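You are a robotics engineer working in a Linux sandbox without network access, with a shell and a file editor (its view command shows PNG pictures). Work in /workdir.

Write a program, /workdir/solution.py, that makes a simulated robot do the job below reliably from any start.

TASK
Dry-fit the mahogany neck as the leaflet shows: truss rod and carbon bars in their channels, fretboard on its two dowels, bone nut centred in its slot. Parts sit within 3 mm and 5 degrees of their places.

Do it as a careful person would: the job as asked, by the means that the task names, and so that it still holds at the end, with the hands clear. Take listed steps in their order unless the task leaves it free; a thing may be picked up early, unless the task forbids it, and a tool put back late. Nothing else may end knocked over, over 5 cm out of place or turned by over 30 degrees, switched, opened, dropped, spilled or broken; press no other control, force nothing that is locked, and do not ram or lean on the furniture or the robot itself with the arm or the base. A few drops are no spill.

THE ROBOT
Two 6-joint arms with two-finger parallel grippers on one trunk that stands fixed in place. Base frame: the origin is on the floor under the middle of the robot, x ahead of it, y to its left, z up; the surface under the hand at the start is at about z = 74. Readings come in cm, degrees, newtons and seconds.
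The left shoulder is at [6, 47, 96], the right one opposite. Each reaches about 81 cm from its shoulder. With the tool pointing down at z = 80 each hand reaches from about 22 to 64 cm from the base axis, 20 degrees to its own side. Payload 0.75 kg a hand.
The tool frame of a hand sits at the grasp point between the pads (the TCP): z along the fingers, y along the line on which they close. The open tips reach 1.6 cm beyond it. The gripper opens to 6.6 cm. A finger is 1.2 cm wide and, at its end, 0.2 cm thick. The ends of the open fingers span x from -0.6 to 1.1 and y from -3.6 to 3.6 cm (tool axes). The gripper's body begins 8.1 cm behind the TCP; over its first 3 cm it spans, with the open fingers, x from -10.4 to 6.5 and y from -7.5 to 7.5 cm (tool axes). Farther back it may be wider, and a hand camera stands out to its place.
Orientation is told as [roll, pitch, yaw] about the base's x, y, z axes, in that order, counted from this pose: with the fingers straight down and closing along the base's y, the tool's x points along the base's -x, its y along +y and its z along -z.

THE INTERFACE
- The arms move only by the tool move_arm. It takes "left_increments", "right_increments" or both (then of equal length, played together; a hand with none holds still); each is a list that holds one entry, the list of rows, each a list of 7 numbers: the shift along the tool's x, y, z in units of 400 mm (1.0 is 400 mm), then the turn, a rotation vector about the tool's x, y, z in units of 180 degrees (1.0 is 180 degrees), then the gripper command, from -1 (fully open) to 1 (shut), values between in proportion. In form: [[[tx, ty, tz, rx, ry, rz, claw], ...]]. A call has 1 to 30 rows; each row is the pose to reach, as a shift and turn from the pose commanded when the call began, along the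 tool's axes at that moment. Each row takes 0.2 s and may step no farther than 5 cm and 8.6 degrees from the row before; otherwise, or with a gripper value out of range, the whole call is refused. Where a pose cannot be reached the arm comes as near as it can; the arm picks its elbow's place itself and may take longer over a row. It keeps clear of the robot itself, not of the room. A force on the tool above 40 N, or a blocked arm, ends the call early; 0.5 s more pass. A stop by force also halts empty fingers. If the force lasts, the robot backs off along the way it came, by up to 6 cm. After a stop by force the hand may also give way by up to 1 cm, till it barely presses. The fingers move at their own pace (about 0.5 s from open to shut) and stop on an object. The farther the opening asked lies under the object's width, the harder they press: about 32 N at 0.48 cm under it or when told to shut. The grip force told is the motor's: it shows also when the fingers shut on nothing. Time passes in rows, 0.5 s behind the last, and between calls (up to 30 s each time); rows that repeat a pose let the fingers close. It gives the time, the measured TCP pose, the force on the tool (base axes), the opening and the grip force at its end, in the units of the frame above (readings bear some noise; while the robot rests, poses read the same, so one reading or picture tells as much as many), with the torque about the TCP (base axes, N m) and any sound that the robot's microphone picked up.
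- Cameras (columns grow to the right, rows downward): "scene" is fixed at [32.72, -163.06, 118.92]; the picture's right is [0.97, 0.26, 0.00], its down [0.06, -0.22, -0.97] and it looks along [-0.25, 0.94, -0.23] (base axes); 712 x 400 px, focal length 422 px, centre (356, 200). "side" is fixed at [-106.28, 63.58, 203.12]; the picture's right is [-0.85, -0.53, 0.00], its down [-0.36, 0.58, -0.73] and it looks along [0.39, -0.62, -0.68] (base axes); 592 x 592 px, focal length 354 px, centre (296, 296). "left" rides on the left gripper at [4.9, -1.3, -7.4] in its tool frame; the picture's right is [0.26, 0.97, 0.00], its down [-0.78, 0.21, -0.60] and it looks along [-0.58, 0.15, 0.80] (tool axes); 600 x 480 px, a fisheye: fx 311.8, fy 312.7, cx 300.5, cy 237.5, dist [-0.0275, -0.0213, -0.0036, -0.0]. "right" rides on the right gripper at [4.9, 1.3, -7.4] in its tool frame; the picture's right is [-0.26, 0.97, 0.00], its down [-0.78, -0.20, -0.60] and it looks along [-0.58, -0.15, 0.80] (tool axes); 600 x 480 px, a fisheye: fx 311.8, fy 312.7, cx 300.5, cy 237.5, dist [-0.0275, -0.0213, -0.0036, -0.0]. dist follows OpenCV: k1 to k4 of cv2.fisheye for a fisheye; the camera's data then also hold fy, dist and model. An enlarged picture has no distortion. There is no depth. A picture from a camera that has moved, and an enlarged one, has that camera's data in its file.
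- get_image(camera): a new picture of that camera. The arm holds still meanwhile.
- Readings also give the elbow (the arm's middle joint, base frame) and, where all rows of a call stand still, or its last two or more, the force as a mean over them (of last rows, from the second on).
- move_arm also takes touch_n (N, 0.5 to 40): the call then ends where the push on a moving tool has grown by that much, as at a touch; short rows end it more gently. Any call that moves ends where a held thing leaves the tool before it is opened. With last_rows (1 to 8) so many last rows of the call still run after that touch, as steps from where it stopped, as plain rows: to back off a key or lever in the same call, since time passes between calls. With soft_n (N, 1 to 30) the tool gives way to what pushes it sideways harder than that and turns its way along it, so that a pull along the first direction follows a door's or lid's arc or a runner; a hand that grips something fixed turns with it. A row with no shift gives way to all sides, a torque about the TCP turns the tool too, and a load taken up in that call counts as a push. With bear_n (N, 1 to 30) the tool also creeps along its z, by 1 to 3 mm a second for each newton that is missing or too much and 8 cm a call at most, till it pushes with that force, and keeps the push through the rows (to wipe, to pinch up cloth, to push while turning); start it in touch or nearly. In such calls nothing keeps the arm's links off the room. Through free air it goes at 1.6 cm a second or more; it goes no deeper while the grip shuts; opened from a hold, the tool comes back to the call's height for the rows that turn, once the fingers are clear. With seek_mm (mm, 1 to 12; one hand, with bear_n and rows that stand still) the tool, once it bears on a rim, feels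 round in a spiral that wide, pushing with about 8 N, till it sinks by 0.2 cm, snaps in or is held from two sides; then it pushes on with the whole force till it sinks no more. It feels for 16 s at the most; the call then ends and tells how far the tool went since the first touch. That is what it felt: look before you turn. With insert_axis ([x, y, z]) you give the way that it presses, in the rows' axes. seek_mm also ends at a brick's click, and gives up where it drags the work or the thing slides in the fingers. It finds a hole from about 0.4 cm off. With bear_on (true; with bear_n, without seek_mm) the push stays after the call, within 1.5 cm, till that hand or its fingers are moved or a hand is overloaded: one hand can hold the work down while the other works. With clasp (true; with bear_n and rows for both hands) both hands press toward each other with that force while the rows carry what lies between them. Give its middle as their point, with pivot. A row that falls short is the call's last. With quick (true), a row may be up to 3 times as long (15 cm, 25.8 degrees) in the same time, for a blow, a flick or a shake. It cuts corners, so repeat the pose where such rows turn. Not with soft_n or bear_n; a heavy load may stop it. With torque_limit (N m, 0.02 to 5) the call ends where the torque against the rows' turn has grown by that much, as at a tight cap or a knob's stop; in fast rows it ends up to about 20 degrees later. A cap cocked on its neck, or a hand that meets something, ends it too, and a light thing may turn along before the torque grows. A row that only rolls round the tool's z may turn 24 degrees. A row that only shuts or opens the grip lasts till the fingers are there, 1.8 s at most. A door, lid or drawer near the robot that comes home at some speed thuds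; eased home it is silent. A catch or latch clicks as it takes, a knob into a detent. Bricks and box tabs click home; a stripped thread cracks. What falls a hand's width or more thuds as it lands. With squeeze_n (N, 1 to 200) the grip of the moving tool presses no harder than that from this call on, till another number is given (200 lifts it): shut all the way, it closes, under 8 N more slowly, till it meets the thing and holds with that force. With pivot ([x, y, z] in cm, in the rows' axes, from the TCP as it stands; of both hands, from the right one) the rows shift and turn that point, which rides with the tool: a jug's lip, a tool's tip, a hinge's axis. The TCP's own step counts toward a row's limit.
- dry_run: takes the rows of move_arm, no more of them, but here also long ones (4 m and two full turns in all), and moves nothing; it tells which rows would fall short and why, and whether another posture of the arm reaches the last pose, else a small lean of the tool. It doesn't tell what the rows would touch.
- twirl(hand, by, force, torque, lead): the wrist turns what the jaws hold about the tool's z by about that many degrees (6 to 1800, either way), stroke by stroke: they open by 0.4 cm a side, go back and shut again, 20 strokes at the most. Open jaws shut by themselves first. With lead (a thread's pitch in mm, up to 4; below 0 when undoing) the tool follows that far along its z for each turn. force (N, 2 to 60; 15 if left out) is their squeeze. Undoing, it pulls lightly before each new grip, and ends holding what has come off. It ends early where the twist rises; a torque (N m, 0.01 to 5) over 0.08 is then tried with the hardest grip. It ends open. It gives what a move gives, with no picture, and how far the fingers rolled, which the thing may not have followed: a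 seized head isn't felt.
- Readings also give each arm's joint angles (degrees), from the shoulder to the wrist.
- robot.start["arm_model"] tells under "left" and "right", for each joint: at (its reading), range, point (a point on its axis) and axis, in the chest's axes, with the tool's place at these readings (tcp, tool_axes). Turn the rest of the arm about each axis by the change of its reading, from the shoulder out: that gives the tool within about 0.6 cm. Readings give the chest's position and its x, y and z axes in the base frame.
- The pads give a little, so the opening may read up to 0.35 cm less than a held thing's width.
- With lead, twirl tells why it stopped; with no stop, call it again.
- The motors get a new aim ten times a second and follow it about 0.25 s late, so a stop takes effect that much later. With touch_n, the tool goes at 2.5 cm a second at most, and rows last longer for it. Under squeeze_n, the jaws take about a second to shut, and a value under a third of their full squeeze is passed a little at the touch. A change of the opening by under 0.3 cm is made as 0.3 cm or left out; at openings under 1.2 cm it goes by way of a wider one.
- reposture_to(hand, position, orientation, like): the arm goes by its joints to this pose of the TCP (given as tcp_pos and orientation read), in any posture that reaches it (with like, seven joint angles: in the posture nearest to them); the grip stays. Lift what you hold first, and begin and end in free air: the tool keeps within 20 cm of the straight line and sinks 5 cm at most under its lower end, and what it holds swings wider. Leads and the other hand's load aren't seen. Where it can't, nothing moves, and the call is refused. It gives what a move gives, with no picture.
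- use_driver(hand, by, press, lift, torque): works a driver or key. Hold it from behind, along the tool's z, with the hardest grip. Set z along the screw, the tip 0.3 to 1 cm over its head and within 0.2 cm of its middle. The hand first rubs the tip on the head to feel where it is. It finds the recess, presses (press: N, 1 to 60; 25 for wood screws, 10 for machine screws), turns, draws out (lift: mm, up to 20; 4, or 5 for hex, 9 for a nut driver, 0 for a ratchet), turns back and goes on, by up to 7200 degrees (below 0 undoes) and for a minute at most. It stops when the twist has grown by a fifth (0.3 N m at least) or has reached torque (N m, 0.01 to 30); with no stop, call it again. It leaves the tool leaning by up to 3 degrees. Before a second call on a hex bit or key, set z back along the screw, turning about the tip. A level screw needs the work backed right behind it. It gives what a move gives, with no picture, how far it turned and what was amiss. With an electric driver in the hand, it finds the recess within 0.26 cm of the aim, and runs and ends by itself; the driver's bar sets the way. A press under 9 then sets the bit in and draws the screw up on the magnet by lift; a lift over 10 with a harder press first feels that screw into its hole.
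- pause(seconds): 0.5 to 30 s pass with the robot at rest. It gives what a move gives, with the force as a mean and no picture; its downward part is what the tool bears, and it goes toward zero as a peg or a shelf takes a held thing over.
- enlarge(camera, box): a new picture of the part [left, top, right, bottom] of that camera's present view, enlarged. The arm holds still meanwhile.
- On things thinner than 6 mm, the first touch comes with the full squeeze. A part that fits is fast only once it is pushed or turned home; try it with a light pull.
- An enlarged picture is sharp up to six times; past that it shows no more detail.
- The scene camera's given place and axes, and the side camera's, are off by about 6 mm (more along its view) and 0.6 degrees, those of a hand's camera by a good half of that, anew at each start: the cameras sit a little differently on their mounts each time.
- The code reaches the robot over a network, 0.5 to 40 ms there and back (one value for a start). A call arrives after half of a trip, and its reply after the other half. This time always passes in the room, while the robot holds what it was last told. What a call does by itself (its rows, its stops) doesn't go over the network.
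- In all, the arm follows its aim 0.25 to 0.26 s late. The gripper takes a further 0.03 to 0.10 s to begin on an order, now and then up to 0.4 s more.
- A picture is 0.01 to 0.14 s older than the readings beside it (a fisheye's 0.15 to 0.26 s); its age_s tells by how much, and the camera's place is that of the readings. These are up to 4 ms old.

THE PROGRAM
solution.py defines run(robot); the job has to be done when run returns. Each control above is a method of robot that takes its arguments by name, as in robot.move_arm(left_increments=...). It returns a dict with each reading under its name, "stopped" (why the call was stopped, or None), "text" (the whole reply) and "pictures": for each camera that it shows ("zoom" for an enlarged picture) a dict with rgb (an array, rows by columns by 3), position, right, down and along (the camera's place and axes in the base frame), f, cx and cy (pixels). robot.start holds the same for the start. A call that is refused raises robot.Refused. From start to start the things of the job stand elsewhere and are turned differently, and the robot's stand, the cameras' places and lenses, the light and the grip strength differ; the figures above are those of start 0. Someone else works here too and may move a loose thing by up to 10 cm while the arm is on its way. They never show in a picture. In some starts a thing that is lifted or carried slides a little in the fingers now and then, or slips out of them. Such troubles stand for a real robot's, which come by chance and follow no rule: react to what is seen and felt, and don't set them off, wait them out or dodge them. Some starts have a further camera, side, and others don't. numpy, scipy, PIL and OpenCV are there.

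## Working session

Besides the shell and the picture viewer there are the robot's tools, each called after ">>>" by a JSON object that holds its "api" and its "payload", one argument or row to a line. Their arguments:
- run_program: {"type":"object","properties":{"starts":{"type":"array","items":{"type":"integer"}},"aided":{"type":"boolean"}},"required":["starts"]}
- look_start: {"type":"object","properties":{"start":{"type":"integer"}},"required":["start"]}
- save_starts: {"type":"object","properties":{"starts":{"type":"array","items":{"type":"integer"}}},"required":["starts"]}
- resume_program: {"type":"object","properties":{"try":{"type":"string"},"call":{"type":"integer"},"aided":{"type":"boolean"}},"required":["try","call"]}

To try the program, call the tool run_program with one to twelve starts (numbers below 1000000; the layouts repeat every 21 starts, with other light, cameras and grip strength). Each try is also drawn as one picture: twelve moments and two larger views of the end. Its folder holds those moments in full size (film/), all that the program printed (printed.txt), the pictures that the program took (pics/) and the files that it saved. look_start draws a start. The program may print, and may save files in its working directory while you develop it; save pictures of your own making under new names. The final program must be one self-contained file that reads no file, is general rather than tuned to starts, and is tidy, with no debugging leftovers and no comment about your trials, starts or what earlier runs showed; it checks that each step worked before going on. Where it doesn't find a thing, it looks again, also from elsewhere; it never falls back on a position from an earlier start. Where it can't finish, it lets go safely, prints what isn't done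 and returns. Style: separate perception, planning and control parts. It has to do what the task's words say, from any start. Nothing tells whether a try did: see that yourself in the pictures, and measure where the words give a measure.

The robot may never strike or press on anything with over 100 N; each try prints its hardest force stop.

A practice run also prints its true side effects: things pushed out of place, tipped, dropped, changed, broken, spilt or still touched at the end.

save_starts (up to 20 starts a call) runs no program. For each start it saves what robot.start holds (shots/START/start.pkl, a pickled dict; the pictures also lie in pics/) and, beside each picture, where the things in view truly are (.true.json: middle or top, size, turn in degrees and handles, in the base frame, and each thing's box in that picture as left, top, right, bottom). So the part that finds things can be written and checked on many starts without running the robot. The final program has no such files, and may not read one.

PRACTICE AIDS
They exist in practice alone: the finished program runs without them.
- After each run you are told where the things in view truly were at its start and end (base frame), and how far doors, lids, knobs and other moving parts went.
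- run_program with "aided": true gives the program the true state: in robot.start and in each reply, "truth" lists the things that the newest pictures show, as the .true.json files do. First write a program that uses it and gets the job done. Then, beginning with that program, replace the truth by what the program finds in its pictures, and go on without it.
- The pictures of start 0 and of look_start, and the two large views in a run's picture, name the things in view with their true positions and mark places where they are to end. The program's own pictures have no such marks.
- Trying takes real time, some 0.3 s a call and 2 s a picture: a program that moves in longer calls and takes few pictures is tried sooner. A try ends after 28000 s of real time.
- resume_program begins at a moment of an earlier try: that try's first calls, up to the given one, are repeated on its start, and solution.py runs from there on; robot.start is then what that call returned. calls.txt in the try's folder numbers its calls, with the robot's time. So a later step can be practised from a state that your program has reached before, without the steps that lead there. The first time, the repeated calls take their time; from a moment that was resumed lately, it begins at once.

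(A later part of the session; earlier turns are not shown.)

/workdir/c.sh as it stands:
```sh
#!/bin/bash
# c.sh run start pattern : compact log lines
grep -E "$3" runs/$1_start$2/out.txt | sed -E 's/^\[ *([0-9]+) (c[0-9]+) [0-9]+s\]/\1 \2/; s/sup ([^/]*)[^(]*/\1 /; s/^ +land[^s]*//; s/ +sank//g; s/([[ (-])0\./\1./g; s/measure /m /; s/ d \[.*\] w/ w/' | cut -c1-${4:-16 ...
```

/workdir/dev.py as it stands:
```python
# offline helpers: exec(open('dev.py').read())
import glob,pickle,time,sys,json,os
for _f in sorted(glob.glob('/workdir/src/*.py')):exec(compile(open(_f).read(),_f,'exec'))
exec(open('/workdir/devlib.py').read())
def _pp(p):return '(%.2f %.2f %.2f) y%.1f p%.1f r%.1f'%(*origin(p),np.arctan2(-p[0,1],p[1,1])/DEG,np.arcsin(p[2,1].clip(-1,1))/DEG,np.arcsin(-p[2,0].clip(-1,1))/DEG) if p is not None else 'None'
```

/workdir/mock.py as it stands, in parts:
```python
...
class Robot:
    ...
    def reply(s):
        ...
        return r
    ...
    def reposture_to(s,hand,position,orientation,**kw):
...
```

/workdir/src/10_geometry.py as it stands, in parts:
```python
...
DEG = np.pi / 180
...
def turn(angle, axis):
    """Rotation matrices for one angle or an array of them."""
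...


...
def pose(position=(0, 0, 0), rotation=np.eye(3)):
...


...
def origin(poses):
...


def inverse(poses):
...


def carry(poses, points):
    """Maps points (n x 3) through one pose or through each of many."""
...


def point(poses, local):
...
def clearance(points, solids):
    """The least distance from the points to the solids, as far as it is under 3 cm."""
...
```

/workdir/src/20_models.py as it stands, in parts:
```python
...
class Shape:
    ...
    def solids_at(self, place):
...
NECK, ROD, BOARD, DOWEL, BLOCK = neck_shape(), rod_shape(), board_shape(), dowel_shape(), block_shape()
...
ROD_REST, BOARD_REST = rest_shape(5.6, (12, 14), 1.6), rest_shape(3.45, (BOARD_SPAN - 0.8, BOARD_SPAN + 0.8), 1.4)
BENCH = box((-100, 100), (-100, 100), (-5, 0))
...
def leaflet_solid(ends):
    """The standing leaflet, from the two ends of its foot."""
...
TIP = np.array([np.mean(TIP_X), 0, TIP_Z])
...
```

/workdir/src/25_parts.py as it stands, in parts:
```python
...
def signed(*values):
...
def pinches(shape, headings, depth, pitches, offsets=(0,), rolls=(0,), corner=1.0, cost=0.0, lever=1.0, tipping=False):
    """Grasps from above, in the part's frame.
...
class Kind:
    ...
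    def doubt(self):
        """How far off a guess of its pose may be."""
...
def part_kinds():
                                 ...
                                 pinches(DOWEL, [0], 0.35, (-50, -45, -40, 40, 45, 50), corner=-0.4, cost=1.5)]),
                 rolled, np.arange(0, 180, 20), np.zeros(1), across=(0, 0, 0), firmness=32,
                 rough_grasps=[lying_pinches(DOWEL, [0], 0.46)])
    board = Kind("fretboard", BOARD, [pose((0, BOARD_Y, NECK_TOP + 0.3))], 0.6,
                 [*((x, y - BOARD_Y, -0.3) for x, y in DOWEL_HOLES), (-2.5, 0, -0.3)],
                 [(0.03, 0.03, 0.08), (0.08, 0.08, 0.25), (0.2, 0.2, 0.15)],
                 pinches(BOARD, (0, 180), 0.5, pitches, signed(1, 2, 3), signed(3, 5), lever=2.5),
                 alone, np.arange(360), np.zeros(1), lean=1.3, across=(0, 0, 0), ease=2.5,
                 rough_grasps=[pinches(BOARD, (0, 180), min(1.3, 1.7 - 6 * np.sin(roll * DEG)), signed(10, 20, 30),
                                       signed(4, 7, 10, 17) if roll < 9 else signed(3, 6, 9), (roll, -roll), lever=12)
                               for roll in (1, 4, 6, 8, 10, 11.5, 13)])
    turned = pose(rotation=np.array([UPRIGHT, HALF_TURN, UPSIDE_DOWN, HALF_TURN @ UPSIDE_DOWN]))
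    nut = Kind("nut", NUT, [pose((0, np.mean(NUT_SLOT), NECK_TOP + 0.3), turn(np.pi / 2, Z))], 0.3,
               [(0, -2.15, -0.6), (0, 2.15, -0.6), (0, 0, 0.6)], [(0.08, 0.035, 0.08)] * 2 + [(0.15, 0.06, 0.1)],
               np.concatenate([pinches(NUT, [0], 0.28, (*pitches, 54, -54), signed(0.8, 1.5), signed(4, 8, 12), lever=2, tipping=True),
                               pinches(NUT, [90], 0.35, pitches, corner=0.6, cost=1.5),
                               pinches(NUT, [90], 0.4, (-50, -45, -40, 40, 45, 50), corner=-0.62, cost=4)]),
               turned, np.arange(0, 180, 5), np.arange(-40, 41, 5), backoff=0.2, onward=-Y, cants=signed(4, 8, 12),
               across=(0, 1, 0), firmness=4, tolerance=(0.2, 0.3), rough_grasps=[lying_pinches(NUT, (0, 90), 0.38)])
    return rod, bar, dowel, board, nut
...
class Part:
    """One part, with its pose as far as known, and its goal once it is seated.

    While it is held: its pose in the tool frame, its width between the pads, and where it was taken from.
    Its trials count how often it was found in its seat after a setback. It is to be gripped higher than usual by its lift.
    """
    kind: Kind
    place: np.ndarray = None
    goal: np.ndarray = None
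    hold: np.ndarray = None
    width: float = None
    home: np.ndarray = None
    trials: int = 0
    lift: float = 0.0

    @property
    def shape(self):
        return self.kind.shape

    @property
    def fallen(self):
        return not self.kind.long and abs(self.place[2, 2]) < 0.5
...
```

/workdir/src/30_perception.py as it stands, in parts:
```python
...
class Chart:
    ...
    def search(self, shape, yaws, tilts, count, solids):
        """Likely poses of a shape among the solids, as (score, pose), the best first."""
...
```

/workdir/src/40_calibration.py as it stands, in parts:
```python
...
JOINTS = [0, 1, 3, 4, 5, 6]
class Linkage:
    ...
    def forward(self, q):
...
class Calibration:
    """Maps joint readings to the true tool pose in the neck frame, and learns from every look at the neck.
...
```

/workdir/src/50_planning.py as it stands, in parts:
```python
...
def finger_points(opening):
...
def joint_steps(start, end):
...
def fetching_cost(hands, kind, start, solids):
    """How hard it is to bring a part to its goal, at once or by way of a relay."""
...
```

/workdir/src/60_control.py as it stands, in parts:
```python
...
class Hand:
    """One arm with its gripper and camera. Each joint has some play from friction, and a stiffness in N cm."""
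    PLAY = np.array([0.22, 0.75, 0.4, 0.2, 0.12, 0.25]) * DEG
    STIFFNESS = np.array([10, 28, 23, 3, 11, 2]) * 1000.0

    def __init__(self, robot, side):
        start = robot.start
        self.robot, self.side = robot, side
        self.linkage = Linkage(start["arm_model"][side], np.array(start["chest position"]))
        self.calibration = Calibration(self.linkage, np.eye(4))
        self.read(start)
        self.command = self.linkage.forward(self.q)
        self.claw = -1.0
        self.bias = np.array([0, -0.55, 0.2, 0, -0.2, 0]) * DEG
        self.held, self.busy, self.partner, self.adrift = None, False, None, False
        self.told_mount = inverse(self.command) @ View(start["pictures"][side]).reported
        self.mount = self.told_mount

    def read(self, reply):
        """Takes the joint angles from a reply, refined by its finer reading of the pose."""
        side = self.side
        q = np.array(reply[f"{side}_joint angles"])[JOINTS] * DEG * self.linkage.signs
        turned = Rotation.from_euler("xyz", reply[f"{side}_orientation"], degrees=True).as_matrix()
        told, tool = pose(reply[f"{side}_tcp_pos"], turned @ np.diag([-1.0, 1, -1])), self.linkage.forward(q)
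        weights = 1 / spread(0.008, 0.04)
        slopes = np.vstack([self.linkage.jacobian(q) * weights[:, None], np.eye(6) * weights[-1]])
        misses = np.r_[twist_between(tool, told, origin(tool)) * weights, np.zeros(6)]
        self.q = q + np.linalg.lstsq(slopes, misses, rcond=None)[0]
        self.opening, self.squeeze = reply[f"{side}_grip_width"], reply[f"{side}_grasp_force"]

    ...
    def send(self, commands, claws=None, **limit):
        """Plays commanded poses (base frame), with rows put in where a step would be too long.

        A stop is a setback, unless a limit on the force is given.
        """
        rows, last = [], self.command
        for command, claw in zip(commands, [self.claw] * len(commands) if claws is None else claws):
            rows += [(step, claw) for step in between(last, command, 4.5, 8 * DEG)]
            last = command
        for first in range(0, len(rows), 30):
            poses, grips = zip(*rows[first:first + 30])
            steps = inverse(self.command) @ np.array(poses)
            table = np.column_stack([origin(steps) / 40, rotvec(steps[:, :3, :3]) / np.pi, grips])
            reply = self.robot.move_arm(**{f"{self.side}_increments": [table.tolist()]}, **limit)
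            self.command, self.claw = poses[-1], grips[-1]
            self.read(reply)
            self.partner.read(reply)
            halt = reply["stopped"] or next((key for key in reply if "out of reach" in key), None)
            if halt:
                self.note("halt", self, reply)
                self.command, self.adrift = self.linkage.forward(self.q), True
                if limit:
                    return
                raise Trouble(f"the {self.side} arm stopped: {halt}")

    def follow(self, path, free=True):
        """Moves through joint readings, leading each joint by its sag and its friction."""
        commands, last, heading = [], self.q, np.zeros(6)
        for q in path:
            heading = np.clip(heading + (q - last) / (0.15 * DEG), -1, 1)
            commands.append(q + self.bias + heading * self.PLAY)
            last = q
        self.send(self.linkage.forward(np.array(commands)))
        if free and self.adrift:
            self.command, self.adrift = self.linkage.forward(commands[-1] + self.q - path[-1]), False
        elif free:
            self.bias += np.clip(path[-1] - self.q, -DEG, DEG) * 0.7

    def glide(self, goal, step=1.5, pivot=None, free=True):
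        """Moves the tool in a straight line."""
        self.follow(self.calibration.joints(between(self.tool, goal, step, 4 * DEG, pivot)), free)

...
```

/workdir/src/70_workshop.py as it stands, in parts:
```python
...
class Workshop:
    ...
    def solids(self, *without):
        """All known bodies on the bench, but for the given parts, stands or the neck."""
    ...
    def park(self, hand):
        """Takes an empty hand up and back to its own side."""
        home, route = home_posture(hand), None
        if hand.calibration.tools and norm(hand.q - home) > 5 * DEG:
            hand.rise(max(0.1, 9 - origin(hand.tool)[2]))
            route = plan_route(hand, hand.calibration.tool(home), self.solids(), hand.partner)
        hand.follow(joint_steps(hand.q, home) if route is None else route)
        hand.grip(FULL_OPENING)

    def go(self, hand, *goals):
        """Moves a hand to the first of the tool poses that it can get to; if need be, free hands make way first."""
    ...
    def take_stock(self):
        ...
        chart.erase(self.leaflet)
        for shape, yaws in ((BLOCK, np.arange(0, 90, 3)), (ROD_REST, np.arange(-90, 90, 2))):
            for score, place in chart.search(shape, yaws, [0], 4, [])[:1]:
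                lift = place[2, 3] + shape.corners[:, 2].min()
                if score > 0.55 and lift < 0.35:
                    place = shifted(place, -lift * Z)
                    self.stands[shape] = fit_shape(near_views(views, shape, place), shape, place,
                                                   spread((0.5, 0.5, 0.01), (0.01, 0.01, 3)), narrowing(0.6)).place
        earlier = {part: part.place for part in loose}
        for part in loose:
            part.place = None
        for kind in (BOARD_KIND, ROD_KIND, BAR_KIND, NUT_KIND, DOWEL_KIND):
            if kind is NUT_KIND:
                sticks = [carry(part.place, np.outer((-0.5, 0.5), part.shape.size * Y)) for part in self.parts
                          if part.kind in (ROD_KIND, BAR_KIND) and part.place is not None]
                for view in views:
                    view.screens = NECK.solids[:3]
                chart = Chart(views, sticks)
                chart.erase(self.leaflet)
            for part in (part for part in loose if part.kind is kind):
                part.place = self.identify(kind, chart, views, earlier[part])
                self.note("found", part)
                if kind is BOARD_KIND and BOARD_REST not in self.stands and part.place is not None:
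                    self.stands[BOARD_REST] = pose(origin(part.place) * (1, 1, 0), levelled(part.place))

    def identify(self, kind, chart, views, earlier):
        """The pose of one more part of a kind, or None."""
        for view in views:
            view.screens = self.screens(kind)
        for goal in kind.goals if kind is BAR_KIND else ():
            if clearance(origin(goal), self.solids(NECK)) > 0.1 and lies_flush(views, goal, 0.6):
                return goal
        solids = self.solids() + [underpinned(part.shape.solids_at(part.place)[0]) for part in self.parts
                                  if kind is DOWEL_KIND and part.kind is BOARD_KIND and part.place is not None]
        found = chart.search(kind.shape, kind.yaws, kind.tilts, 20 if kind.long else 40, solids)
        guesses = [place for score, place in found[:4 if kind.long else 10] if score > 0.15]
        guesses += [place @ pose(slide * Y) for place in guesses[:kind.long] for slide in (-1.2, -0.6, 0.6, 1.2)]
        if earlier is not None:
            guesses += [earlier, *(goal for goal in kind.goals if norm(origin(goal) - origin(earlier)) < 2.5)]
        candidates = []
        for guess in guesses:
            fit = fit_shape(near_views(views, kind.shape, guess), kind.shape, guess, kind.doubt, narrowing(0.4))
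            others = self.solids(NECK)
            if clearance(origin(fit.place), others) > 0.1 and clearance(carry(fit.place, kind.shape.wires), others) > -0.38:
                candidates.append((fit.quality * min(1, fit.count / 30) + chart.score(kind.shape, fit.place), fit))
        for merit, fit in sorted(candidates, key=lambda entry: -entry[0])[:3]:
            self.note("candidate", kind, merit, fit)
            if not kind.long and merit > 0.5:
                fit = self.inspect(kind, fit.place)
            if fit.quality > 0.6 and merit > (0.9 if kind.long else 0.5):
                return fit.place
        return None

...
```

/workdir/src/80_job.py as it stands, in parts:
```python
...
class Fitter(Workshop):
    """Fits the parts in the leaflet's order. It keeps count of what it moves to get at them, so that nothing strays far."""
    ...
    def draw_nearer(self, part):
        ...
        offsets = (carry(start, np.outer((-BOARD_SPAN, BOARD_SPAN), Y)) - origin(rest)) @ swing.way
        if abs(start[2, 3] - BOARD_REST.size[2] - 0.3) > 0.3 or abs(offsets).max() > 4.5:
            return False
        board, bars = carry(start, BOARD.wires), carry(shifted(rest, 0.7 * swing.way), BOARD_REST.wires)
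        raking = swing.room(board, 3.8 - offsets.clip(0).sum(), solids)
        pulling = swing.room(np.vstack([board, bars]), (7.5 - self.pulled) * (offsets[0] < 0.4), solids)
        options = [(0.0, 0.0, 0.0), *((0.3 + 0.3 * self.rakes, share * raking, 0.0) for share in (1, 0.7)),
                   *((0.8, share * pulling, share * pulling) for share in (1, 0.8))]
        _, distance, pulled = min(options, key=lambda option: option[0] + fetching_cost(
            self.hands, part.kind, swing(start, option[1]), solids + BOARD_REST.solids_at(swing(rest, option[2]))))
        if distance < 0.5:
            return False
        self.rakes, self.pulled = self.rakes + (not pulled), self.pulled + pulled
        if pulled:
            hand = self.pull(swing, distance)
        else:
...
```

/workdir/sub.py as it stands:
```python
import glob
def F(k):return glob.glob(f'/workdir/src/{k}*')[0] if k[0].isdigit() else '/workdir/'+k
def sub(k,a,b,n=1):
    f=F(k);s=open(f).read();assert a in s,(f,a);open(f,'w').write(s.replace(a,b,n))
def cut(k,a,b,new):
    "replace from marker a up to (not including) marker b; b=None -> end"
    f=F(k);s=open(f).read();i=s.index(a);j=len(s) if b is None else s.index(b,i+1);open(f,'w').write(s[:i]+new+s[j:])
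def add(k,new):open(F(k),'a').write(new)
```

```bash
cd /workdir; export OPENBLAS_NUM_THREADS=1; cat > /tmp/e2.py <<'EOF'
from sub import *
sub('60','''        self.bias = np.array([0, -0.55, 0.2, 0, -0.2, 0]) * DEG
        self.held, self.busy, self.partner, self.adrift = None, False, None, False
''','''        self.bias, self.adrift, self.stopped = self.SAG, False, False
        self.held, self.busy, self.partner = None, False, None
''')
sub('60','''    STIFFNESS = np''','''    SAG = np.array([0, -0.55, 0.2, 0, -0.2, 0]) * DEG
    STIFFNESS = np''')
sub('60','Each joint has some play from friction, and a stiffness in N cm.','Each joint has some play from friction, a sag, and a stiffness in N cm.')
sub('60',"self.command, self.adrift = self.linkage.forward(self.q), True","self.command, self.adrift, self.stopped = self.linkage.forward(self.q), True, True")
sub('60',"self.bias += np.clip(path[-1] - self.q, -DEG, DEG) * 0.7","self.bias = self.bias + np.clip(path[-1] - self.q, -DEG, DEG) * 0.7")
sub('60','''        q = np.array(reply[f"{side}_joint angles"])[JOINTS] * DEG * self.linkage.signs
''','''        self.angles = list(reply[f"{side}_joint angles"])
        q = np.array(self.angles)[JOINTS] * DEG * self.linkage.signs
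''')
sub('60','''    def glide(self''','''    def start_afresh(self, q):
        """Goes to a posture close by, with the fingers down, by an absolute order: a stop leaves the commanded pose in doubt."""
        command = self.linkage.forward(q)
        with suppress(self.robot.Refused):
            self.read(self.robot.reposture_to(hand=self.side, position=origin(command).tolist(), orientation=[0, 0, 0],
                                              like=self.angles))
            self.command, self.bias, self.adrift, self.stopped = command, self.SAG, False, False

    def glide(self''')
sub('70','''        hand.follow(joint_steps(hand.q, home) if route is None else route)
''','''        hand.follow(joint_steps(hand.q, home) if route is None else route)
        if hand.stopped:
            hand.start_afresh(home)
''')
# a long part keeps its heading
sub('25','''    home: np.ndarray = None
''','''    home: np.ndarray = None
    earlier: np.ndarray = None
''')
sub('25','''    """One part, with its pose as far as known, and its goal once it is seated.
''','''    """One part, with its pose as far as known, its earlier one while it is looked for, and its goal once it is seated.
''')
sub('70','''        earlier = {part: part.place for part in loose}
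        for part in loose:
            part.place = None
''','''        for part in (part for part in loose if part.place is not None):
            part.earlier, part.place = part.place, None
''')
sub('70',"views, earlier[part])","views, part.earlier)")
sub('70','''        """The pose of one more part of a kind, or None."""''','''        """The pose of one more part of a kind, or None. A long one does not come to lie the other way round."""''')
sub('70','''        found = chart.search(kind.shape, kind.yaws, kind.tilts,''','''        yaws = kind.yaws
        if earlier is not None and kind in (ROD_KIND, BOARD_KIND):
            yaws = yaws[turn(yaws * DEG, Z) @ Y @ earlier[:3, 1] > 0]
        found = chart.search(kind.shape, yaws, kind.tilts,''')
EOF
python3 /tmp/e2.py; ./c.sh 039 109 'plan|Setb|HALT|found fret|RAKE|measure fret' 150 | sed -n 1,40p | cut -c1-150; echo; ./c.sh 039 114 'plan fret|Setb|HALT|found fret|measure fret|gripped' 150 | grep -B5 -A3 Setb; echo;  ./c.sh 039 119 'plan|Setb|HALT|measure|gripped|found nut' 150 | grep -B4 -A4 Setb
```

```text
24 c107 found fretboard (15.06 -9.15 1.61) y4.6 p0.1 r1.0
46 c134 plan truss rod right cost .6 tip [0 .35 .04] z [0 .17 -.98] y [1 0 0] q [26 40 87 16 52 113] [21 60 45 14 75 111] to (.00 -10.38 2.65) y-.0
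52 c165 HALT right row 5 (right hand): the held thing left the tool; the commanded pose is now the meas [.5, .4, .4] [] tip [-5.07 -10.68 6.28]
Setback: the right arm stopped: stopped in row 5 (right hand): the held thing left the tool; the commanded pose is now the measured one.
70 c262 found fretboard (15.08 -9.15 1.63) y4.6 p0.0 r1.0
92 c289 plan truss rod right cost .6 tip [0 .35 .04] z [0 .17 -.98] y [1 0 0] q [25 40 87 15 53 113] [21 60 45 14 75 111] to (.00 -10.38 2.65) y-.0
98 c317 HALT right row 5 (right hand): the held thing left the tool; the commanded pose is now the meas [1.0, .7, 1.1] [] tip [-9.98 -10.69 4.47]
Setback: the right arm stopped: stopped in row 5 (right hand): the held thing left the tool; the commanded pose is now the measured one.
116 c413 found fretboard (15.11 -9.18 1.54) y4.5 p0.0 r1.3
138 c441 plan truss rod right cost .6 tip [0 .35 .04] z [0 .17 -.98] y [1 0 0] q [25 40 86 15 53 113] [21 60 44 14 76 111] to (.00 -10.38 2.65) y-.0
168 c543 plan carbon bar right cost .7 tip [0 -1.65 .04] z [0 .17 -.98] y [1 0 0] q [29 29 109 18 41 113] [22 57 51 14 72 110] to (-1.15 -8.56 2.80) y
196 c645 plan carbon bar right cost 1.0 tip [0 -1.53 .15] z [0 .34 -.94] y [1 0 0] q [22 33 104 34 42 94] [18 60 47 24 72 103] to (1.15 -8.56 2.80) y-
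224 c758 plan dowel right cost .3 tip [0 -.17 .33] z [0 -.17 -.98] y [1 0 0] q [56 52 64 3 58 2] [6 45 73 4 55 -2] to (1.25 -29.21 2.80) y100.0
246 c833 plan dowel left cost 1.4 tip [0 -.2 .46] z [0 -.62 -.79] y [1 0 0] q [-61 49 80 54 42 -94] [-39 61 52 -12 31 23] to (1.25 13.15 2.80) y40.0
274 c939 plan fretboard NONE
Setback: the fretboard is out of reach.
292 c1035 found fretboard (15.06 -9.20 1.66) y4.7 p0.1 r1.1
302 c1067 m fretboard .92 (11.83 -8.87 1.74) y-8.2 p-.0 r-.1 w 2.97 T[11.8 -8.8 1.7] y-8 t0
307 c1094 m fretboard .86 (11.36 -8.85 1.71) y-9.7 p0.1 r0.1 w 6.60 T[11.4 -8.8 1.7] y-10 t0
308 c1094 plan fretboard right cost 4.5 tip [-.05 -8.56 -.5] z [.17 .5 -.85] y [.98 0 .2] q [7 67 41 35 60 92] [9 29 121 71 33 40] to (-14.60 -10.81 1
312 c1110 m fretboard .94 (11.36 -8.80 1.69) y-9.8 p-.0 r0.2 w 6.60 T[11.4 -8.8 1.7] y-10 t0
317 c1135 m fretboard .87 (-15.62 -11.42 4.24) y-3.9 p-2.0 r0.8 w 5.24 T[-15.6 -11.4 4.1] y-4 t2
318 c1142 plan fretboard right cost .7 tip [0 .47 -.03] z [0 .34 -.94] y [1 0 0] q [24 34 102 33 42 97] [20 58 49 24 70 105] to (.00 -8.54 3.40) y-.0
322 c1158 m fretboard .93 (-14.81 -10.77 2.03) y-2.8 p-.0 r-.0 w 6.42 T[-14.8 -10.7 1.9] y-3 t0
327 c1185 m fretboard .91 (-.16 -8.55 5.23) y0.2 p-1.2 r0.3 w 4.95 T[-.1 -8.6 5.2] y0 t1
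331 c1200 m fretboard .93 (-.12 -8.39 4.71) y0.0 p-1.4 r0.1 w 4.95 T[-.1 -8.4 4.7] y0 t1
336 c1222 m fretboard .93 (-.01 -8.15 4.09) y0.3 p-.2 r-.4 w 4.95 T[0 -8.2 4.1] y0 t1
342 c1242 m fretboard .72 (-.14 -8.84 4.53) y0.2 p0.8 r-1.2 w 4.95 T[-.1 -8.9 4.4] y0 t2
346 c1257 m fretboard .93 (-.12 -8.45 4.60) y0.1 p0.2 r-.9 w 4.95 T[-.1 -8.5 4.6] y0 t1
350 c1272 m fretboard .93 (-.13 -8.44 4.81) y-.2 p-1.0 r-.0 w 4.95 T[-.2 -8.5 4.7] y0 t1
355 c1295 m fretboard .93 (-.22 -8.46 3.78) y0.4 p0.8 r0.0 w 4.95 T[-.2 -8.5 3.7] y0 t1
360 c1308 m fretboard .89 (.01 -8.46 3.48) y0.0 p0.0 r0.1 w 4.95 T[0 -8.5 3.4] y0 t0
365 c1323 m fretboard .92 (.10 -8.50 3.45) y0.0 p0.0 r0.2 w 6.05 T[.1 -8.5 3.4] y0 t0
367 c1323 plan nut left cost 1.8 tip [-.08 .44 .57] z [.06 .5 -.86] y [1 0 .07] q [-54 48 79 20 79 23] [-46 62 44 27 51 123] to (.00 15.28 3.40) y-90.

187 c643 plan fretboard right cost 2.0 tip [-.01 -.56 -.08] z [.05 .5 -.86] y [1 0 .05] q [21 66 40 26 59 109] [15 41 89 37 46 80] to (.00 -8.54 3.40)
191 c658 m fretboard .95 (10.55 -.32 1.66) y-7.4 p-.1 r0.6 w 6.60 T[10.5 -.3 1.7] y-7 t0
192 c673 gripped 4.99 33N
193 c676 HALT left row 1 (right hand): the held thing left the tool; the commanded pose is now the meas [-1.9, .6, .6] [] tip [6.89 20.78 16.28]
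196 c684 m fretboard .41 (-.24 -9.40 5.18) y0.6 p1.9 r-.3 w .00 T[1.2 -9.1 4] y-1 t0
Setback: the fretboard is not where it should be.
214 c783 found fretboard (1.25 -9.08 4.01) y-1.1 p0.0 r0.2
220 c793 plan fretboard right cost .3 tip [0 0 -.2] z [0 0 -1] y [1 0 0] q [26 47 69 -3 64 120] [27 46 72 -3 61 120] to (.00 -8.54 3.40) y-.0
224 c807 m fretboard .77 (1.27 -9.08 4.01) y-1.1 p0.1 r0.2 w 6.60 T[1.2 -9.1 4] y-1 t0

74 c243 m truss rod .99 (.05 -10.39 2.61) y0.1 p0.0 r-.1 w 1.62 T[0 -10.4 2.6] y0 t0
76 c243 plan nut right cost .9 tip [0 -.33 .49] z [0 .34 -.94] y [1 0 0] q [57 27 112 7 37 -27] [62 45 82 -26 47 -100] to (-11.00 12.00 .60) y-90.0
80 c255 m nut .78 (-21.39 2.32 1.51) y167.7 p-25.6 r-4.3 w 1.62 T[-21.3 2.3 1.5] y168 t26
81 c279 gripped .00 22N
Setback: the right hand has lost its part.
108 c386 found nut (-20.86 1.51 .66) y-3.3 p-.6 r87.5
119 c405 plan carbon bar right cost .5 tip [0 0 -.02] z [0 0 -1] y [-1 0 0] q [44 23 121 -1 36 -47] [30 38 89 -1 53 -59] to (-1.15 -8.56 2.80) y-.0
123 c423 m carbon bar 1.00 (-16.79 -7.81 1.64) y2.3 p0.0 r0.1 w 3.28 T[-16.8 -7.7 1.7] y2 t0
124 c431 gripped .38 28N
```

```bash
cd /workdir; export OPENBLAS_NUM_THREADS=1; python3 -c "
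import json;L=json.load(open('exp/layouts.json'));print(str(L['7'] if isinstance(L,dict) else L[7])[:900])"; grep -n "^CLAMPS\|^BENCH_Y\|^NECK_OUTLINE\|^HEEL" -A1 src/*.py | cut -c1-220; grep -n "def rest_shape" -A10 src/20_models.py | cut -d- -f2-; cat exp/far.py | head -30; cat mock.py | head -60
```

```text
{'neck': [63.0, -15.4], 'truss rod': [[[0.9975640502598243, -0.0697564737441253, 0.0, -8.5], [0.0697564737441253, 0.9975640502598243, 0.0, -6.6], [0.0, 0.0, 1.0, 1.85], [0.0, 0.0, 0.0, 1.0]]], 'carbon bar': [[[0.9975640502598243, -0.0697564737441253, 0.0, -16.9], [0.0697564737441253, 0.9975640502598243, 0.0, -7.1], [0.0, 0.0, 1.0, 1.7], [0.0, 0.0, 0.0, 1.0]], [[0.9975640502598243, -0.0697564737441253, 0.0, -12.700000000000003], [0.0697564737441253, 0.9975640502598243, 0.0, -6.799999999999999], [0.0, 0.0, 1.0, 1.7], [0.0, 0.0, 0.0, 1.0]]], 'dowel': [[[0.8090169943749473, -0.587785252292473, 0.0, -15.399999999999999], [0.587785252292473, 0.8090169943749473, 0.0, 17.9], [0.0, 0.0, 0.9999999999999999, 0.9000000000000057], [0.0, 0.0, 0.0, 1.0]], [[-0.25881904510252074, -0.9659258262890683, 0.0, -14.799999999999997], [0.9659258262890683, -0.25881904510252074, 0.0, -6.299999999999999], [0.0, 0.
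src/20_models.py:107:HEEL, NUT_SLOT = -32.05, (14.96, 15.59)
src/20_models.py:108:NECK_OUTLINE = ((2.9, HEEL), (2.15, 16.35))
src/20_models.py-109-HEAD_OUTLINE = ((2.2, 16.35), (2.34, 17.14), (3.715, 19.88), (3.15, 30.3), (1.5, 32.05))
--
src/20_models.py:114:CLAMPS = (((2.835, 4.275), (-27.08, -23.06)), ((2.28, 3.735), (7.92, 11.93)), ((-4.275, -2.835), (-27.08, -23.06)),
src/20_models.py-115-          ((-3.735, -2.28), (7.92, 11.93)), ((-2.19, 2.19), (-33.41, HEEL)), ((-1.5, 1.5), (32.07, 33.8)))
179:def rest_shape(half_width, spans, top):
    """Two cross bars on a low spine."""
    bars = [box((-half_width, half_width), ys, (0, top)) for ys in (spans, np.negative(spans))]
    across, middle = np.linspace(-half_width + 0.4, half_width - 0.4, 20), np.mean(spans)
    along = np.linspace(2 - middle, middle - 2, 12)
    marks = [probes(BROWN, 1, across, (-middle, middle), [1.2]),
             probes(BROWN, -1, across, np.outer((-1, 1), (middle - 2, middle + 2)).ravel(), [1.2]),
             probes(BROWN, 0.6, (-0.8, 0.8), along, [0.6]), probes(BROWN, -0.6, (-1.6, 1.6), along, [0.6])]
    solids = [*bars, box((-1.1, 1.1), (-middle, middle), (0, 0.65))]
    return Shape(solids, np.concatenate([silhouette(solid, -BLUE) for solid in solids]), [(UPRIGHT, np.vstack(marks))])

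def _run(robot):
    F=Fitter(robot);F.take_stock();b=[p for p in F.parts if p.kind is BOARD_KIND][0];goal=BOARD_KIND.goals[0]
    for p in F.parts:
        if p.kind in(ROD_KIND,BAR_KIND,DOWEL_KIND):p.place=p.goal=F.free_goals(p.kind)[0]
        if p.kind is NUT_KIND and ST%21==6:p.place=None
    rest, hand = F.stands[BOARD_REST], F.nearer_hand(origin(b.place))
    shoulder = point(hand.calibration.mounting(), hand.linkage.shoulder)
    way, along = (axis * np.sign(axis @ (shoulder - origin(rest))) for axis in rest[:3, :2].T)
    pivot, end = origin(rest) - BOARD_SPAN * along, origin(rest) + BOARD_SPAN * along
    solids=F.solids(b,BOARD_REST)
    def show(tag,pl,rs,d):
        F.stands[BOARD_REST]=rs;b0=b.place;b.place=pl;t0=time.time();c=F.plan(b,pl,goal).cost;t=Transfer()
        for place in resting_places(b,F.stands[ROD_REST],F.solids(b)):
            t=F.plan(b,pl,place,0);c2=F.plan(b,place,goal).cost;break
        b.place=b0
        if not t.hand:return '%s %.1f dir %.1f NONE'%(tag,d,c)
        T=t.grasp['tool'];return '%s %.1f dir %.1f c%.1f+%.1f r%.0f p%.0f o%.0f %ds'%(tag,d,c,t.cost,c2,np.degrees(np.arcsin(abs(T[2,1]))),np.degrees(np.arcsin(abs(T[2,0]))),abs(point(T,TIP)[1]),time.time()-t0)
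    o=[show('as is',b.place,rest,0)]
    d=free_swing([(BOARD,b.place)],pivot,end,way,3.8,solids);o.append(show('rake',swung(b.place,pivot,end,way,d),rest,d))
    d=free_swing([(BOARD,b.place),(BOARD_REST,rest)],pivot,end,way,8,solids);pl,rs=(swung(x,pivot,end,way,d) for x in(b.place,rest));o.append(show('pull',pl,rs,d))
    d=free_swing([(BOARD,pl)],pivot,end,way,3.8,solids);o.append(show('+rake',swung(pl,pivot,end,way,d),rs,d))
    print(ST,hand.side,' | '.join(o));sys.exit()
# offline logic test: python3 mock.py START [exp file]   (ideal arms, truth instead of fits, no contact)
import sys,os,glob,pickle,json,time
ST=int(sys.argv[1]);D=f'/tmp/mock/x_start{ST}';os.makedirs(D,exist_ok=True);os.chdir(D)
for _f in sorted(glob.glob('/workdir/src/*.py')):exec(compile(open(_f).read(),_f,'exec'))
exec(open('/workdir/devlib.py').read())
exec(compile(open('/workdir/hooks.py').read().replace("sys.stdout=open('out.txt','w',buffering=1)","").replace('pickle.dump(','(lambda *a:0)('),'hooks.py','exec'))
for _f in sys.argv[2:]:
    if _f.endswith('.py'):exec(compile(open('/workdir/'+_f).read(),_f,'exec'))
LAY=json.load(open('/workdir/exp/layouts.json'))[str(ST%21)]
NK=pose((*LAY['neck'],74));BACK=inverse(NK)
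class Refused(Exception):pass
class Robot:
    Refused=Refused
    def __init__(s):
        s.start=pickle.load(open(f'/workdir/shots/{ST%21}/start.pkl','rb'));s.calls=0;s.t=0;s.pics=0
        s.H={k:Hand(s,k) for k in('left','right')};s.cmd={k:h.command for k,h in s.H.items()};s.w={k:6.6 for k in s.H};s.held={}
        s.things=[[k,np.array(p)] for k in KINDS for p in LAY[k.name]]
    def tool(s,k):return BACK@s.cmd[k]
    def reply(s):
        r=dict(stopped=None)
        for k,h in s.H.items():
            q=h.linkage.inverse(s.cmd[k]);a=np.zeros(7);a[JOINTS]=q/DEG*h.linkage.signs;c=h.linkage.forward(q)
            r|={k+'_joint angles':a,k+'_tcp_pos':origin(c),k+'_orientation':Rotation.from_matrix(c[:3,:3]@np.diag([-1.,1,-1])).as_euler('xyz',degrees=True),k+'_grip_width':s.w[k],k+'_grasp_force':30.*(k in s.held),k+'_ft_force':[0,0,0]}
            if norm(origin(c)-origin(s.cmd[k]))>.3:r['out of reach']=1
        return r
    def move_arm(s,**kw):
        s.calls+=1
        for k in s.H:
            if k+'_increments' not in kw:continue
            rows=np.array(kw[k+'_increments'][0]);s.t+=len(rows)*.2+.5;r=rows[-1];assert len(rows)<=30
            s.cmd[k]=s.cmd[k]@pose(r[:3]*40,turn(1.,r[3:6]*np.pi));w=3.3*(1-r[6]);T=s.tool(k)
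            if k in s.held:
                th,hold,wd=s.held[k];th[1]=T@hold
                for g in th[0].goals:
                    g=min((g@y for y in th[0].symmetries),key=lambda p:norm(twist_between(p,th[1],origin(p))*[1,1,1,3,3,3]))
                    o=carry(th[1],th[0].marks)-carry(g,th[0].marks)
                    if abs(o[:,:2]).max()<1 and o[:,2].min()<th[0].seat-.1:th[1]=shifted(g,Z*max(0,o[:,2].min()))
                if w>wd:
                    del s.held[k]
                    for g in th[0].goals:
                        if norm(origin(g)-origin(th[1]))<1.5:th[1]=min((g@y for y in th[0].symmetries),key=lambda p:norm(twist_between(p,th[1],origin(p))))
            elif w<s.w[k]:
                for th in s.things:
                    pts=carry(inverse(th[1])@T,[(x,y,z) for x in np.linspace(*TIP_X,5) for y in np.arange(-3.3,3.3,.05) for z in(1.55,1.3,1.1,.9,.7,.5,.3,.1,-.1)])
                    ins=th[0].shape.solids[0].distance(pts)<0
                    if ins.any():
                        y=carry(inverse(T)@th[1],pts[ins])[:,1];wd=np.ptp(y)+.05
                        if wd>w and abs(y).max()<s.w[k]/2+.05:
                            th[1]=shifted(th[1],-T[:3,1]*(y.max()+y.min())/2);s.held[k]=th,inverse(T)@th[1],wd-.1
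            s.w[k]=s.held[k][2] if k in s.held else w
        return s.reply()
    def reposture_to(s,hand,position,orientation,**kw):
        s.cmd[hand]=pose(position,Rotation.from_euler('xyz',orientation,degrees=True).as_matrix()@np.diag([-1.,1,-1]));return s.reply()
    def pic(s,k,zoom):
        s.pics+=1;c=s.cmd[k]@s.H[k].told_mount;p=dict(s.start['pictures'][k],position=origin(c),right=c[:3,0],down=c[:3,1],along=c[:3,2]);return p
    def pause(s,seconds):return s.reply()
    def get_image(s,camera):return dict(pictures={camera:s.pic(camera,0)})
    def enlarge(s,camera,box):return dict(pictures=dict(zoom=s.pic(camera,1)))
Hand.PLAY=Hand.PLAY*0
_rk,_pl=Fitter.rake,Fitter.pull
```

>>> {"api": "look_start", "payload": {
  "start": 7
}}

```text
t: 0.0
left_tcp_pos: [34.27, 8.63, 102.86]
left_orientation: [1.1, 0.8, -0.1]
left_ft_force: [0.6, 0.2, 0.2]
left_torque: [-0.05, -0.01, 0.01]
left_grip_width: 6.59
left_grasp_force: 0.1
left_joint angles: [53.6, 25.3, 0.0, 60.4, 0.0, 95.6, 53.4]
left_elbow: [16.79, 32.3, 120.61]
right_tcp_pos: [40.02, -25.36, 104.29]
right_orientation: [-0.7, 0.9, 0.0]
right_ft_force: [0.2, -0.3, -0.3]
right_torque: [0.01, 0.0, 0.02]
right_grip_width: 6.59
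right_grasp_force: 0.1
right_joint angles: [32.5, 9.3, 0.0, 81.5, -0.1, 90.5, 32.4]
right_elbow: [15.1, -41.2, 124.58]
chest position: [-0.0, 0.0, 95.99]
chest axes: [[1.0, 0.0004, 0.0], [-0.0004, 1.0, 0.0], [0.0, 0.0, 1.0]]
pictures: runs/041_start7/pics/000_scene.png, runs/041_start7/pics/000_right.png, runs/041_start7/pics/000_left.png, runs/041_start7/pics/000_side.png
```

View /workdir/runs/041_start7/pics/000_side.png

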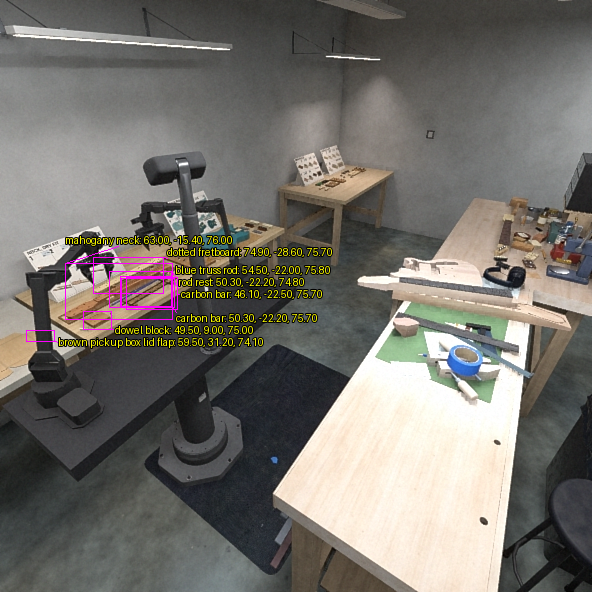

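```bash
cd /workdir; export OPENBLAS_NUM_THREADS=1; grep -n "BENCH_Y *=\|BENCH_Y.*= " src/*.py | head -2; python3 -c "
import json,numpy as np;L=json.load(open('exp/layouts.json'))
for k,l in L.items():
    p=np.array(l['fretboard'][0]);print(k,l['neck'],p[:2,3].round(1),round(np.degrees(np.arctan2(p[1,0],p[0,0]))),end=' | ')"; sed -n 60,100p mock.py | cut -c1-260
```

```text
src/20_models.py:116:BENCH_X, BENCH_Y = (-23.5, 40.0), (-39.0, 36.0)
0 [53.0, -15.4] [10.4 -8. ] 1 | 1 [53.0, 4.6] [11.9  1.9] -2 | 2 [58.0, -15.4] [ 9.8 -8.5] 0 | 3 [48.0, -20.4] [ 12.4 -10.8] 3 | 4 [58.0, -10.4] [15.1 -9.2] 5 | 5 [58.0, -15.4] [11.5 -6.5] 0 | 6 [53.0, 4.6] [11.1 -6.6] -1 | 7 [63.0, -15.4] [ 11.9 -13.2] 4 | 8 [53.0, -15.4] [13.  -1.2] -2 | 9 [53.0, -15.4] [12.4 -0.3] -1 | 10 [48.0, -15.4] [12.1 -4.7] -1 | 11 [48.0, -20.4] [ 11.9 -11.7] 0 | 12 [48.0, -15.4] [11.3 -8.7] -3 | 13 [43.0, -5.4] [11.7 -5.2] 0 | 14 [48.0, -15.4] [ 13.4 -10.4] 8 | 15 [53.0, -20.4] [ 13.4 -11.4] 7 | 16 [58.0, -20.4] [10.1  1.1] 1 | 17 [58.0, -15.4] [10.7 -3.2] 3 | 18 [53.0, -15.4] [ 10.8 -13.4] 0 | 19 [53.0, -10.4] [11.9 -6.8] -4 | 20 [48.0, -20.4] [13.9 -2.9] 0 | _rk,_pl=Fitter.rake,Fitter.pull
def _board():return [t for t in R.things if t[0] is BOARD_KIND][0]
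def _rake(s,edge,way,d):
    h=_rk(s,edge,way,d);print('RAKE %.1f'%d,h.side)
    if abs(edge[2]-2)<.1 and edge[0]>5:_board()[1]=Swing(s.stands[BOARD_REST],point(h.calibration.mounting(),h.linkage.shoulder))(_board()[1],d*28/24)
    else:LAY['block']=shifted(np.array(LAY['block']),way*d)
    return h
def _pull(s,sw,d):
    h=_pl(s,sw,d);print('PULL %.1f'%d,h.side);_board()[1]=sw(_board()[1],d);return h
Fitter.rake,Fitter.pull=_rake,_pull
R=Robot()
def fit_shape(views,shape,guess,doubt,reaches,pivot=None):
    if shape in(NECK,BARE_NECK):return Fit(pose(),np.eye(6)*1e5,1,500,1,50)
    c=[p@y for k,p in R.things if k.shape is shape for y in k.symmetries]
    p=min(c,key=lambda p:norm(twist_between(guess,p,origin(guess))*[1,1,1,3,3,3]));ok=float(norm(origin(p)-origin(guess))<2.5)
    return Fit(p if ok else guess,np.eye(6)*1e4,ok,300,ok,20)
def search_neck(view,guess,*a):return guess
def _stock(self,*a,**k):
    for h in self.hands:
        if not h.calibration.tools:
            h.bias*=0;h.calibration=Calibration(h.linkage,BACK);h.calibration.learn(h.q,BACK@h.linkage.forward(h.q),np.eye(6)*1e-6);self.park(h)
    self.leaflet=leaflet_solid(np.array(LAY['leaflet']))
    self.stands={BLOCK:np.array(LAY['block']),ROD_REST:np.array(LAY['rod rest']),BOARD_REST:np.array(LAY['board rest'])}
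    for k in KINDS:
        free=[p for kk,p in R.things if kk is k and not any(q.goal is not None and norm(origin(q.goal)-origin(p))<.5 for q in self.parts)]
        for part,p in zip([q for q in self.parts if q.kind is k and q.goal is None],free):part.place=p
Workshop.take_stock=_stock
if 'quiet' in sys.argv:
    _n0=_note
    def _note(self,kind,*a):
        if kind not in('look','land','measure','offsets','sunk','gripped','found'):_n0(self,kind,*a)
    Workshop.note=_note;Hand.note=_note
_run(R)
print('MOCK',ST,'calls',R.calls,'pics',R.pics,'t %.0f'%R.t,'seated',[int(any(norm(origin(g)-origin(p))<.01 for g in k.goals)) for k,p in R.things])
```

```bash
cd /workdir; export OPENBLAS_NUM_THREADS=1; cat > /tmp/t4.py <<'EOF'
exec(open('/workdir/dev.py').read())
class R: start=pickle.load(open('/workdir/shots/7/start.pkl','rb'))
LAY=json.load(open('/workdir/exp/layouts.json'))['7'];NK=pose((*LAY['neck'],74))
F=Fitter(R);h=F.hands[0];h.calibration=Calibration(h.linkage,inverse(NK));L=h.linkage
F.leaflet=leaflet_solid(np.array(LAY['leaflet']));rest=np.array(LAY['board rest']);b=np.array(LAY['fretboard'][0])
print('leaflet',LAY['leaflet'])
base=F.solids()
def best(pl,rs):
    S=[BENCH]+base+BOARD_REST.solids_at(rs);out={}
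    for r in (6,8,10,12,14,16,17,18):
        for depth in (.3,):
            G=pinches(BOARD,(0,),depth,signed(10,20,30,40),np.arange(-22.5,8,1.5),(r,-r))
            T=pl@G['tool'];q=L.inverse(NK@T)/DEG
            ok=(q[:,1]<69.2)&(q[:,2]>21)&(q[:,4]>16)
            for t,g,qq in zip(T[ok],G[ok],q[ok]):
                o=round(point(g['tool'],TIP)[1]/3)*3
                if o in out and out[o][1]<qq[1]:continue
                if clearance(carry(t,np.vstack([finger_points(g['width']),finger_points(g['width']+.7)])),S)>.03:out[o]=(r,qq[1],qq[2])
    return ' '.join('%d:r%d/%.1f/%.0f'%(o,*v) for o,v in sorted(out.items()))
for xn,xf in((8.6,11),(7.3,11),(7.3,13),(7.6,15),(8.6,8.6),(8,9),(7.3,8)):
    yaw=np.arctan2(xn-xf,28)
    pl=pose(((xn+xf)/2,-13.2,1.7),turn(yaw,Z));rs=pose((9.8,-13.2,0),turn(np.arctan2(8.6-11,28),Z))
    print(xn,xf,'gap %.2f'%clearance(carry(pl,BOARD.wires),base),best(pl,rs))
EOF
python3 /tmp/t4.py
```

```text
leaflet [[19, -17, 0], [19, 25, 0]]
8.6 11 gap 0.51 
7.3 11 gap 0.24 -24:r14/62.5/44 -21:r14/62.7/45
7.3 13 gap 0.28 -24:r12/65.5/38 -21:r8/67.2/34
7.6 15 gap -0.12 -6:r16/69.0/34
8.6 8.6 gap 0.73 
8 9 gap 0.51 -24:r14/68.7/32
7.3 8 gap 0.28 -24:r14/65.9/37 -21:r14/67.7/34
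```

```bash
cd /workdir; for f in runs/03[4-9]*/out.txt; do grep -A40 -E 'plan fretboard.*tip \[[^ ]+ -?([4-9]|1[0-9])\.' $f | grep -E 'plan fretboard|gripped|measure fret|HALT' | head -4 | sed -E 's/^\[[^]]*\] //; s/sup [^(]*//; s/ q \[.*//; s/ d \[.*//' | cut -c1-90 | tr '\n' '|' | sed "s#^#$(dirname $f | cut -c6-) #"; echo; done | grep -v '^$'
```

```text
037_start64 plan fretboard left cost 3.5 tip [-0.01 16.53 -0.97] z [0.07 -0.34 -0.94] y [-1 0 -0.07]|measure fretboard (10.73 2.06 1.65) y2.6 p0.1 r0.4|gripped 4.44 33N|measure fretboard (-12.82 -8.98 2.95) y-3.3 p4.2 r-2.1|
037_start65 plan fretboard right cost 2.6 tip [-0.02 -6.53 -0.88] z [0.1 0.34 -0.93] y [0.99 0 0.1]|measure fretboard (9.21 -8.41 1.68) y-1.9 p0.0 r0.3|gripped 5.18 33N|measure fretboard (-14.80 -5.84 3.58) y7.1 p-1.4 r-0.1|
037_start67 plan fretboard right cost 3.8 tip [-0.04 -9.56 -0.69] z [0.12 0.5 -0.86] y [-0.99 0 -0.14]|measure fretboard (10.83 -8.77 1.60) y-11.3 p-0.0 r0.7|gripped 5.30 31N|measure fretboard (-15.17 -10.97 2.99) y-5.2 p-3.6 r1.4|
037_start68 plan fretboard right cost 3.3 tip [-0.02 -9.53 -0.77] z [0.13 0.34 -0.93] y [-0.99 0 -0.14|measure fretboard (9.94 -6.44 1.62) y-5.4 p0.0 r0.5|gripped 5.30 26N|measure fretboard (-13.00 -6.14 3.34) y-3.4 p-2.0 r-0.3|
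037_start69 plan fretboard right cost 3.8 tip [0 -16.56 -0.8] z [0.02 0.5 -0.87] y [1 0 0.02]|measure fretboard (10.11 -6.60 1.66) y-4.1 p0.0 r0.3|gripped 5.51 33N|measure fretboard (-16.15 -7.92 3.57) y0.2 p-0.9 r-0.1|
037_start80 plan fretboard right cost 3.2 tip [-0.02 -9.53 -0.88] z [0.1 0.34 -0.93] y [0.99 0 0.1]|measure fretboard (9.53 -3.24 1.61) y-1.8 p0.0 r0.7|gripped 5.30 28N|measure fretboard (-14.71 -7.97 3.07) y-2.6 p-4.3 r-0.4|
038_start100 plan fretboard right cost 4.6 tip [-0.03 -8.53 -0.58] z [0.19 0.34 -0.92] y [0.98 0 0.2]|measure fretboard (10.08 1.15 1.61) y0.5 p-0.1 r0.5|gripped 5.21 33N|measure fretboard (-14.90 -12.34 4.28) y-0.3 p-2.6 r0.4|
038_start101 plan fretboard right cost 3.4 tip [-0.02 -9.53 -0.77] z [0.13 0.34 -0.93] y [0.99 0 0.14]|measure fretboard (9.63 -3.33 1.64) y-1.4 p0.0 r0.6|gripped 5.27 33N|HALT right row 9 (right hand): the held thing left the tool; the commanded pose is now the|
038_start85 plan fretboard left cost 2.9 tip [-0.03 9.56 -0.77] z [0.09 -0.5 -0.86] y [0.99 0 0.1]|measure fretboard (10.09 1.96 1.64) y4.7 p0.0 r0.4|gripped 4.65 33N|measure fretboard (-12.41 -9.37 3.82) y-0.3 p7.1 r-1.6|
038_start89 plan fretboard right cost 3.3 tip [-0.02 -9.53 -0.77] z [0.13 0.34 -0.93] y [0.99 0 0.14]|measure fretboard (9.98 -6.50 1.61) y-5.6 p-0.0 r0.7|gripped 5.27 33N|measure fretboard (-15.16 -6.07 4.43) y-3.2 p-2.9 r-0.3|
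039_start109 plan fretboard right cost 4.5 tip [-0.05 -8.56 -0.5] z [0.17 0.5 -0.85] y [0.98 0 0.2]|measure fretboard (11.36 -8.80 1.69) y-9.8 p-0.0 r0.2|gripped 5.24 33N|measure fretboard (-15.62 -11.42 4.24) y-3.9 p-2.0 r0.8|
039_start111 plan fretboard right cost 3.8 tip [0 -16.53 -0.88] z [0.02 0.34 -0.94] y [1 0 0.02]|measure fretboard (10.06 -6.51 1.62) y-4.4 p-0.3 r0.3|gripped 5.49 31N|measure fretboard (-14.95 -7.69 4.02) y-4.1 p-7.9 r1.0|
039_start122 plan fretboard right cost 3.2 tip [-0.02 -9.53 -0.88] z [0.1 0.34 -0.93] y [0.99 0 0.1]|measure fretboard (9.33 -3.20 1.63) y-2.5 p0.0 r0.5|gripped 5.28 28N|measure fretboard (-14.52 -7.88 3.67) y-5.5 p-6.7 r0.7|
```

```bash
cd /workdir; export OPENBLAS_NUM_THREADS=1; cat > /tmp/e3.py <<'EOF'
from sub import *
cut('25','                 rough_grasps=[pinches(BOARD','    turned = pose','''                 rough_grasps=[pinches(BOARD, (0, 180), min(1.3, 1.7 - 6 * np.sin(roll * DEG)), signed(10, 20, 30), offsets,
                                       (roll, -roll), cost=cost, lever=12)
                               for offsets, rolls, cost in ((signed(4, 7, 10, 17), (1, 4, 6, 8), 0), (signed(3, 6, 9), (10, 11.5, 13), 0),
                                                            ((-21.8, -20.8), (8, 10, 11.5, 13), 3)) for roll in rolls])
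''')
cut('80','        _, distance, pulled = min(options','        if distance < 0.5','''        costs = [effort + fetching_cost(self.hands, part.kind, swing(start, distance), solids + BOARD_REST.solids_at(swing(rest, pulled)))
                 for effort, distance, pulled in options]
        _, distance, pulled = options[np.argmin(costs)] if np.isfinite(min(costs)) else max(options, key=lambda option: option[1])
''')
EOF
python3 /tmp/e3.py; timeout 500 python3 mock.py 7 quiet 2>&1 | cut -c1-200 | tail -22
```

```text
[  1 c0 0s] plan truss rod right cost 1.0 tip [-0.03 0.34 0.04] z [0.07 0.17 -0.98] y [1 0 0.07] q [24 47 74 10 53 104] [17 61 43 9 69 104] to (0.00 -10.38 2.65) y-0.0
[  2 c0 2s] plan carbon bar right cost 1.0 tip [0 -1.65 0.04] z [0 0.17 -0.98] y [1 0 0] q [25 36 96 13 45 102] [17 62 41 10 74 105] to (-1.15 -8.56 2.80) y-0.0
[  3 c0 3s] OFFSETS side 0.0/1.0 0.0/1.0 
[  4 c0 3s] plan carbon bar right cost 1.5 tip [-0.03 -1.53 0.15] z [0.07 0.34 -0.94] y [1 0 0.07] q [20 39 92 27 43 86] [14 62 42 20 68 97] to (1.15 -8.56 2.80) y-0.0
[  5 c0 5s] OFFSETS side 0.0/1.0 0.0/1.0 
[  6 c0 5s] plan dowel right cost 0.4 tip [0 -0.17 0.33] z [0 -0.17 -0.98] y [1 0 0] q [33 39 91 -9 43 45] [2 52 60 -1 58 3] to (1.25 -29.21 2.80) y90.0
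[  7 c0 5s] room 1.11
   sank 0N[0 0 -0.8]   sank 0N[0 0 -1.1]   sank 0N[0 0 -1.36]
[  8 c0 6s] inside 1.16
[  9 c0 6s] plan dowel right cost 2.6 tip [0 -0.18 0.48] z [0 -0.71 -0.71] y [1 0 0] q [41 57 67 58 36 -88] [37 68 40 5 28 -6] to (1.25 13.15 2.80) y130.0
[ 10 c0 7s] room 0.99
   sank 0N[0 0 -0.8]   sank 0N[0 0 -1.1]
[ 11 c0 7s] inside 0.9
Setback: no hand can reach there.
Setback: no hand can reach there.
Setback: no hand can reach there.
Setback: no hand can reach there.
Setback: no hand can reach there.
Setback: no hand can reach there.
Not fitted: fretboard, nut.
MOCK 7 calls 238 pics 201 t 569 seated [1, 1, 1, 1, 1, 0, 0]
```

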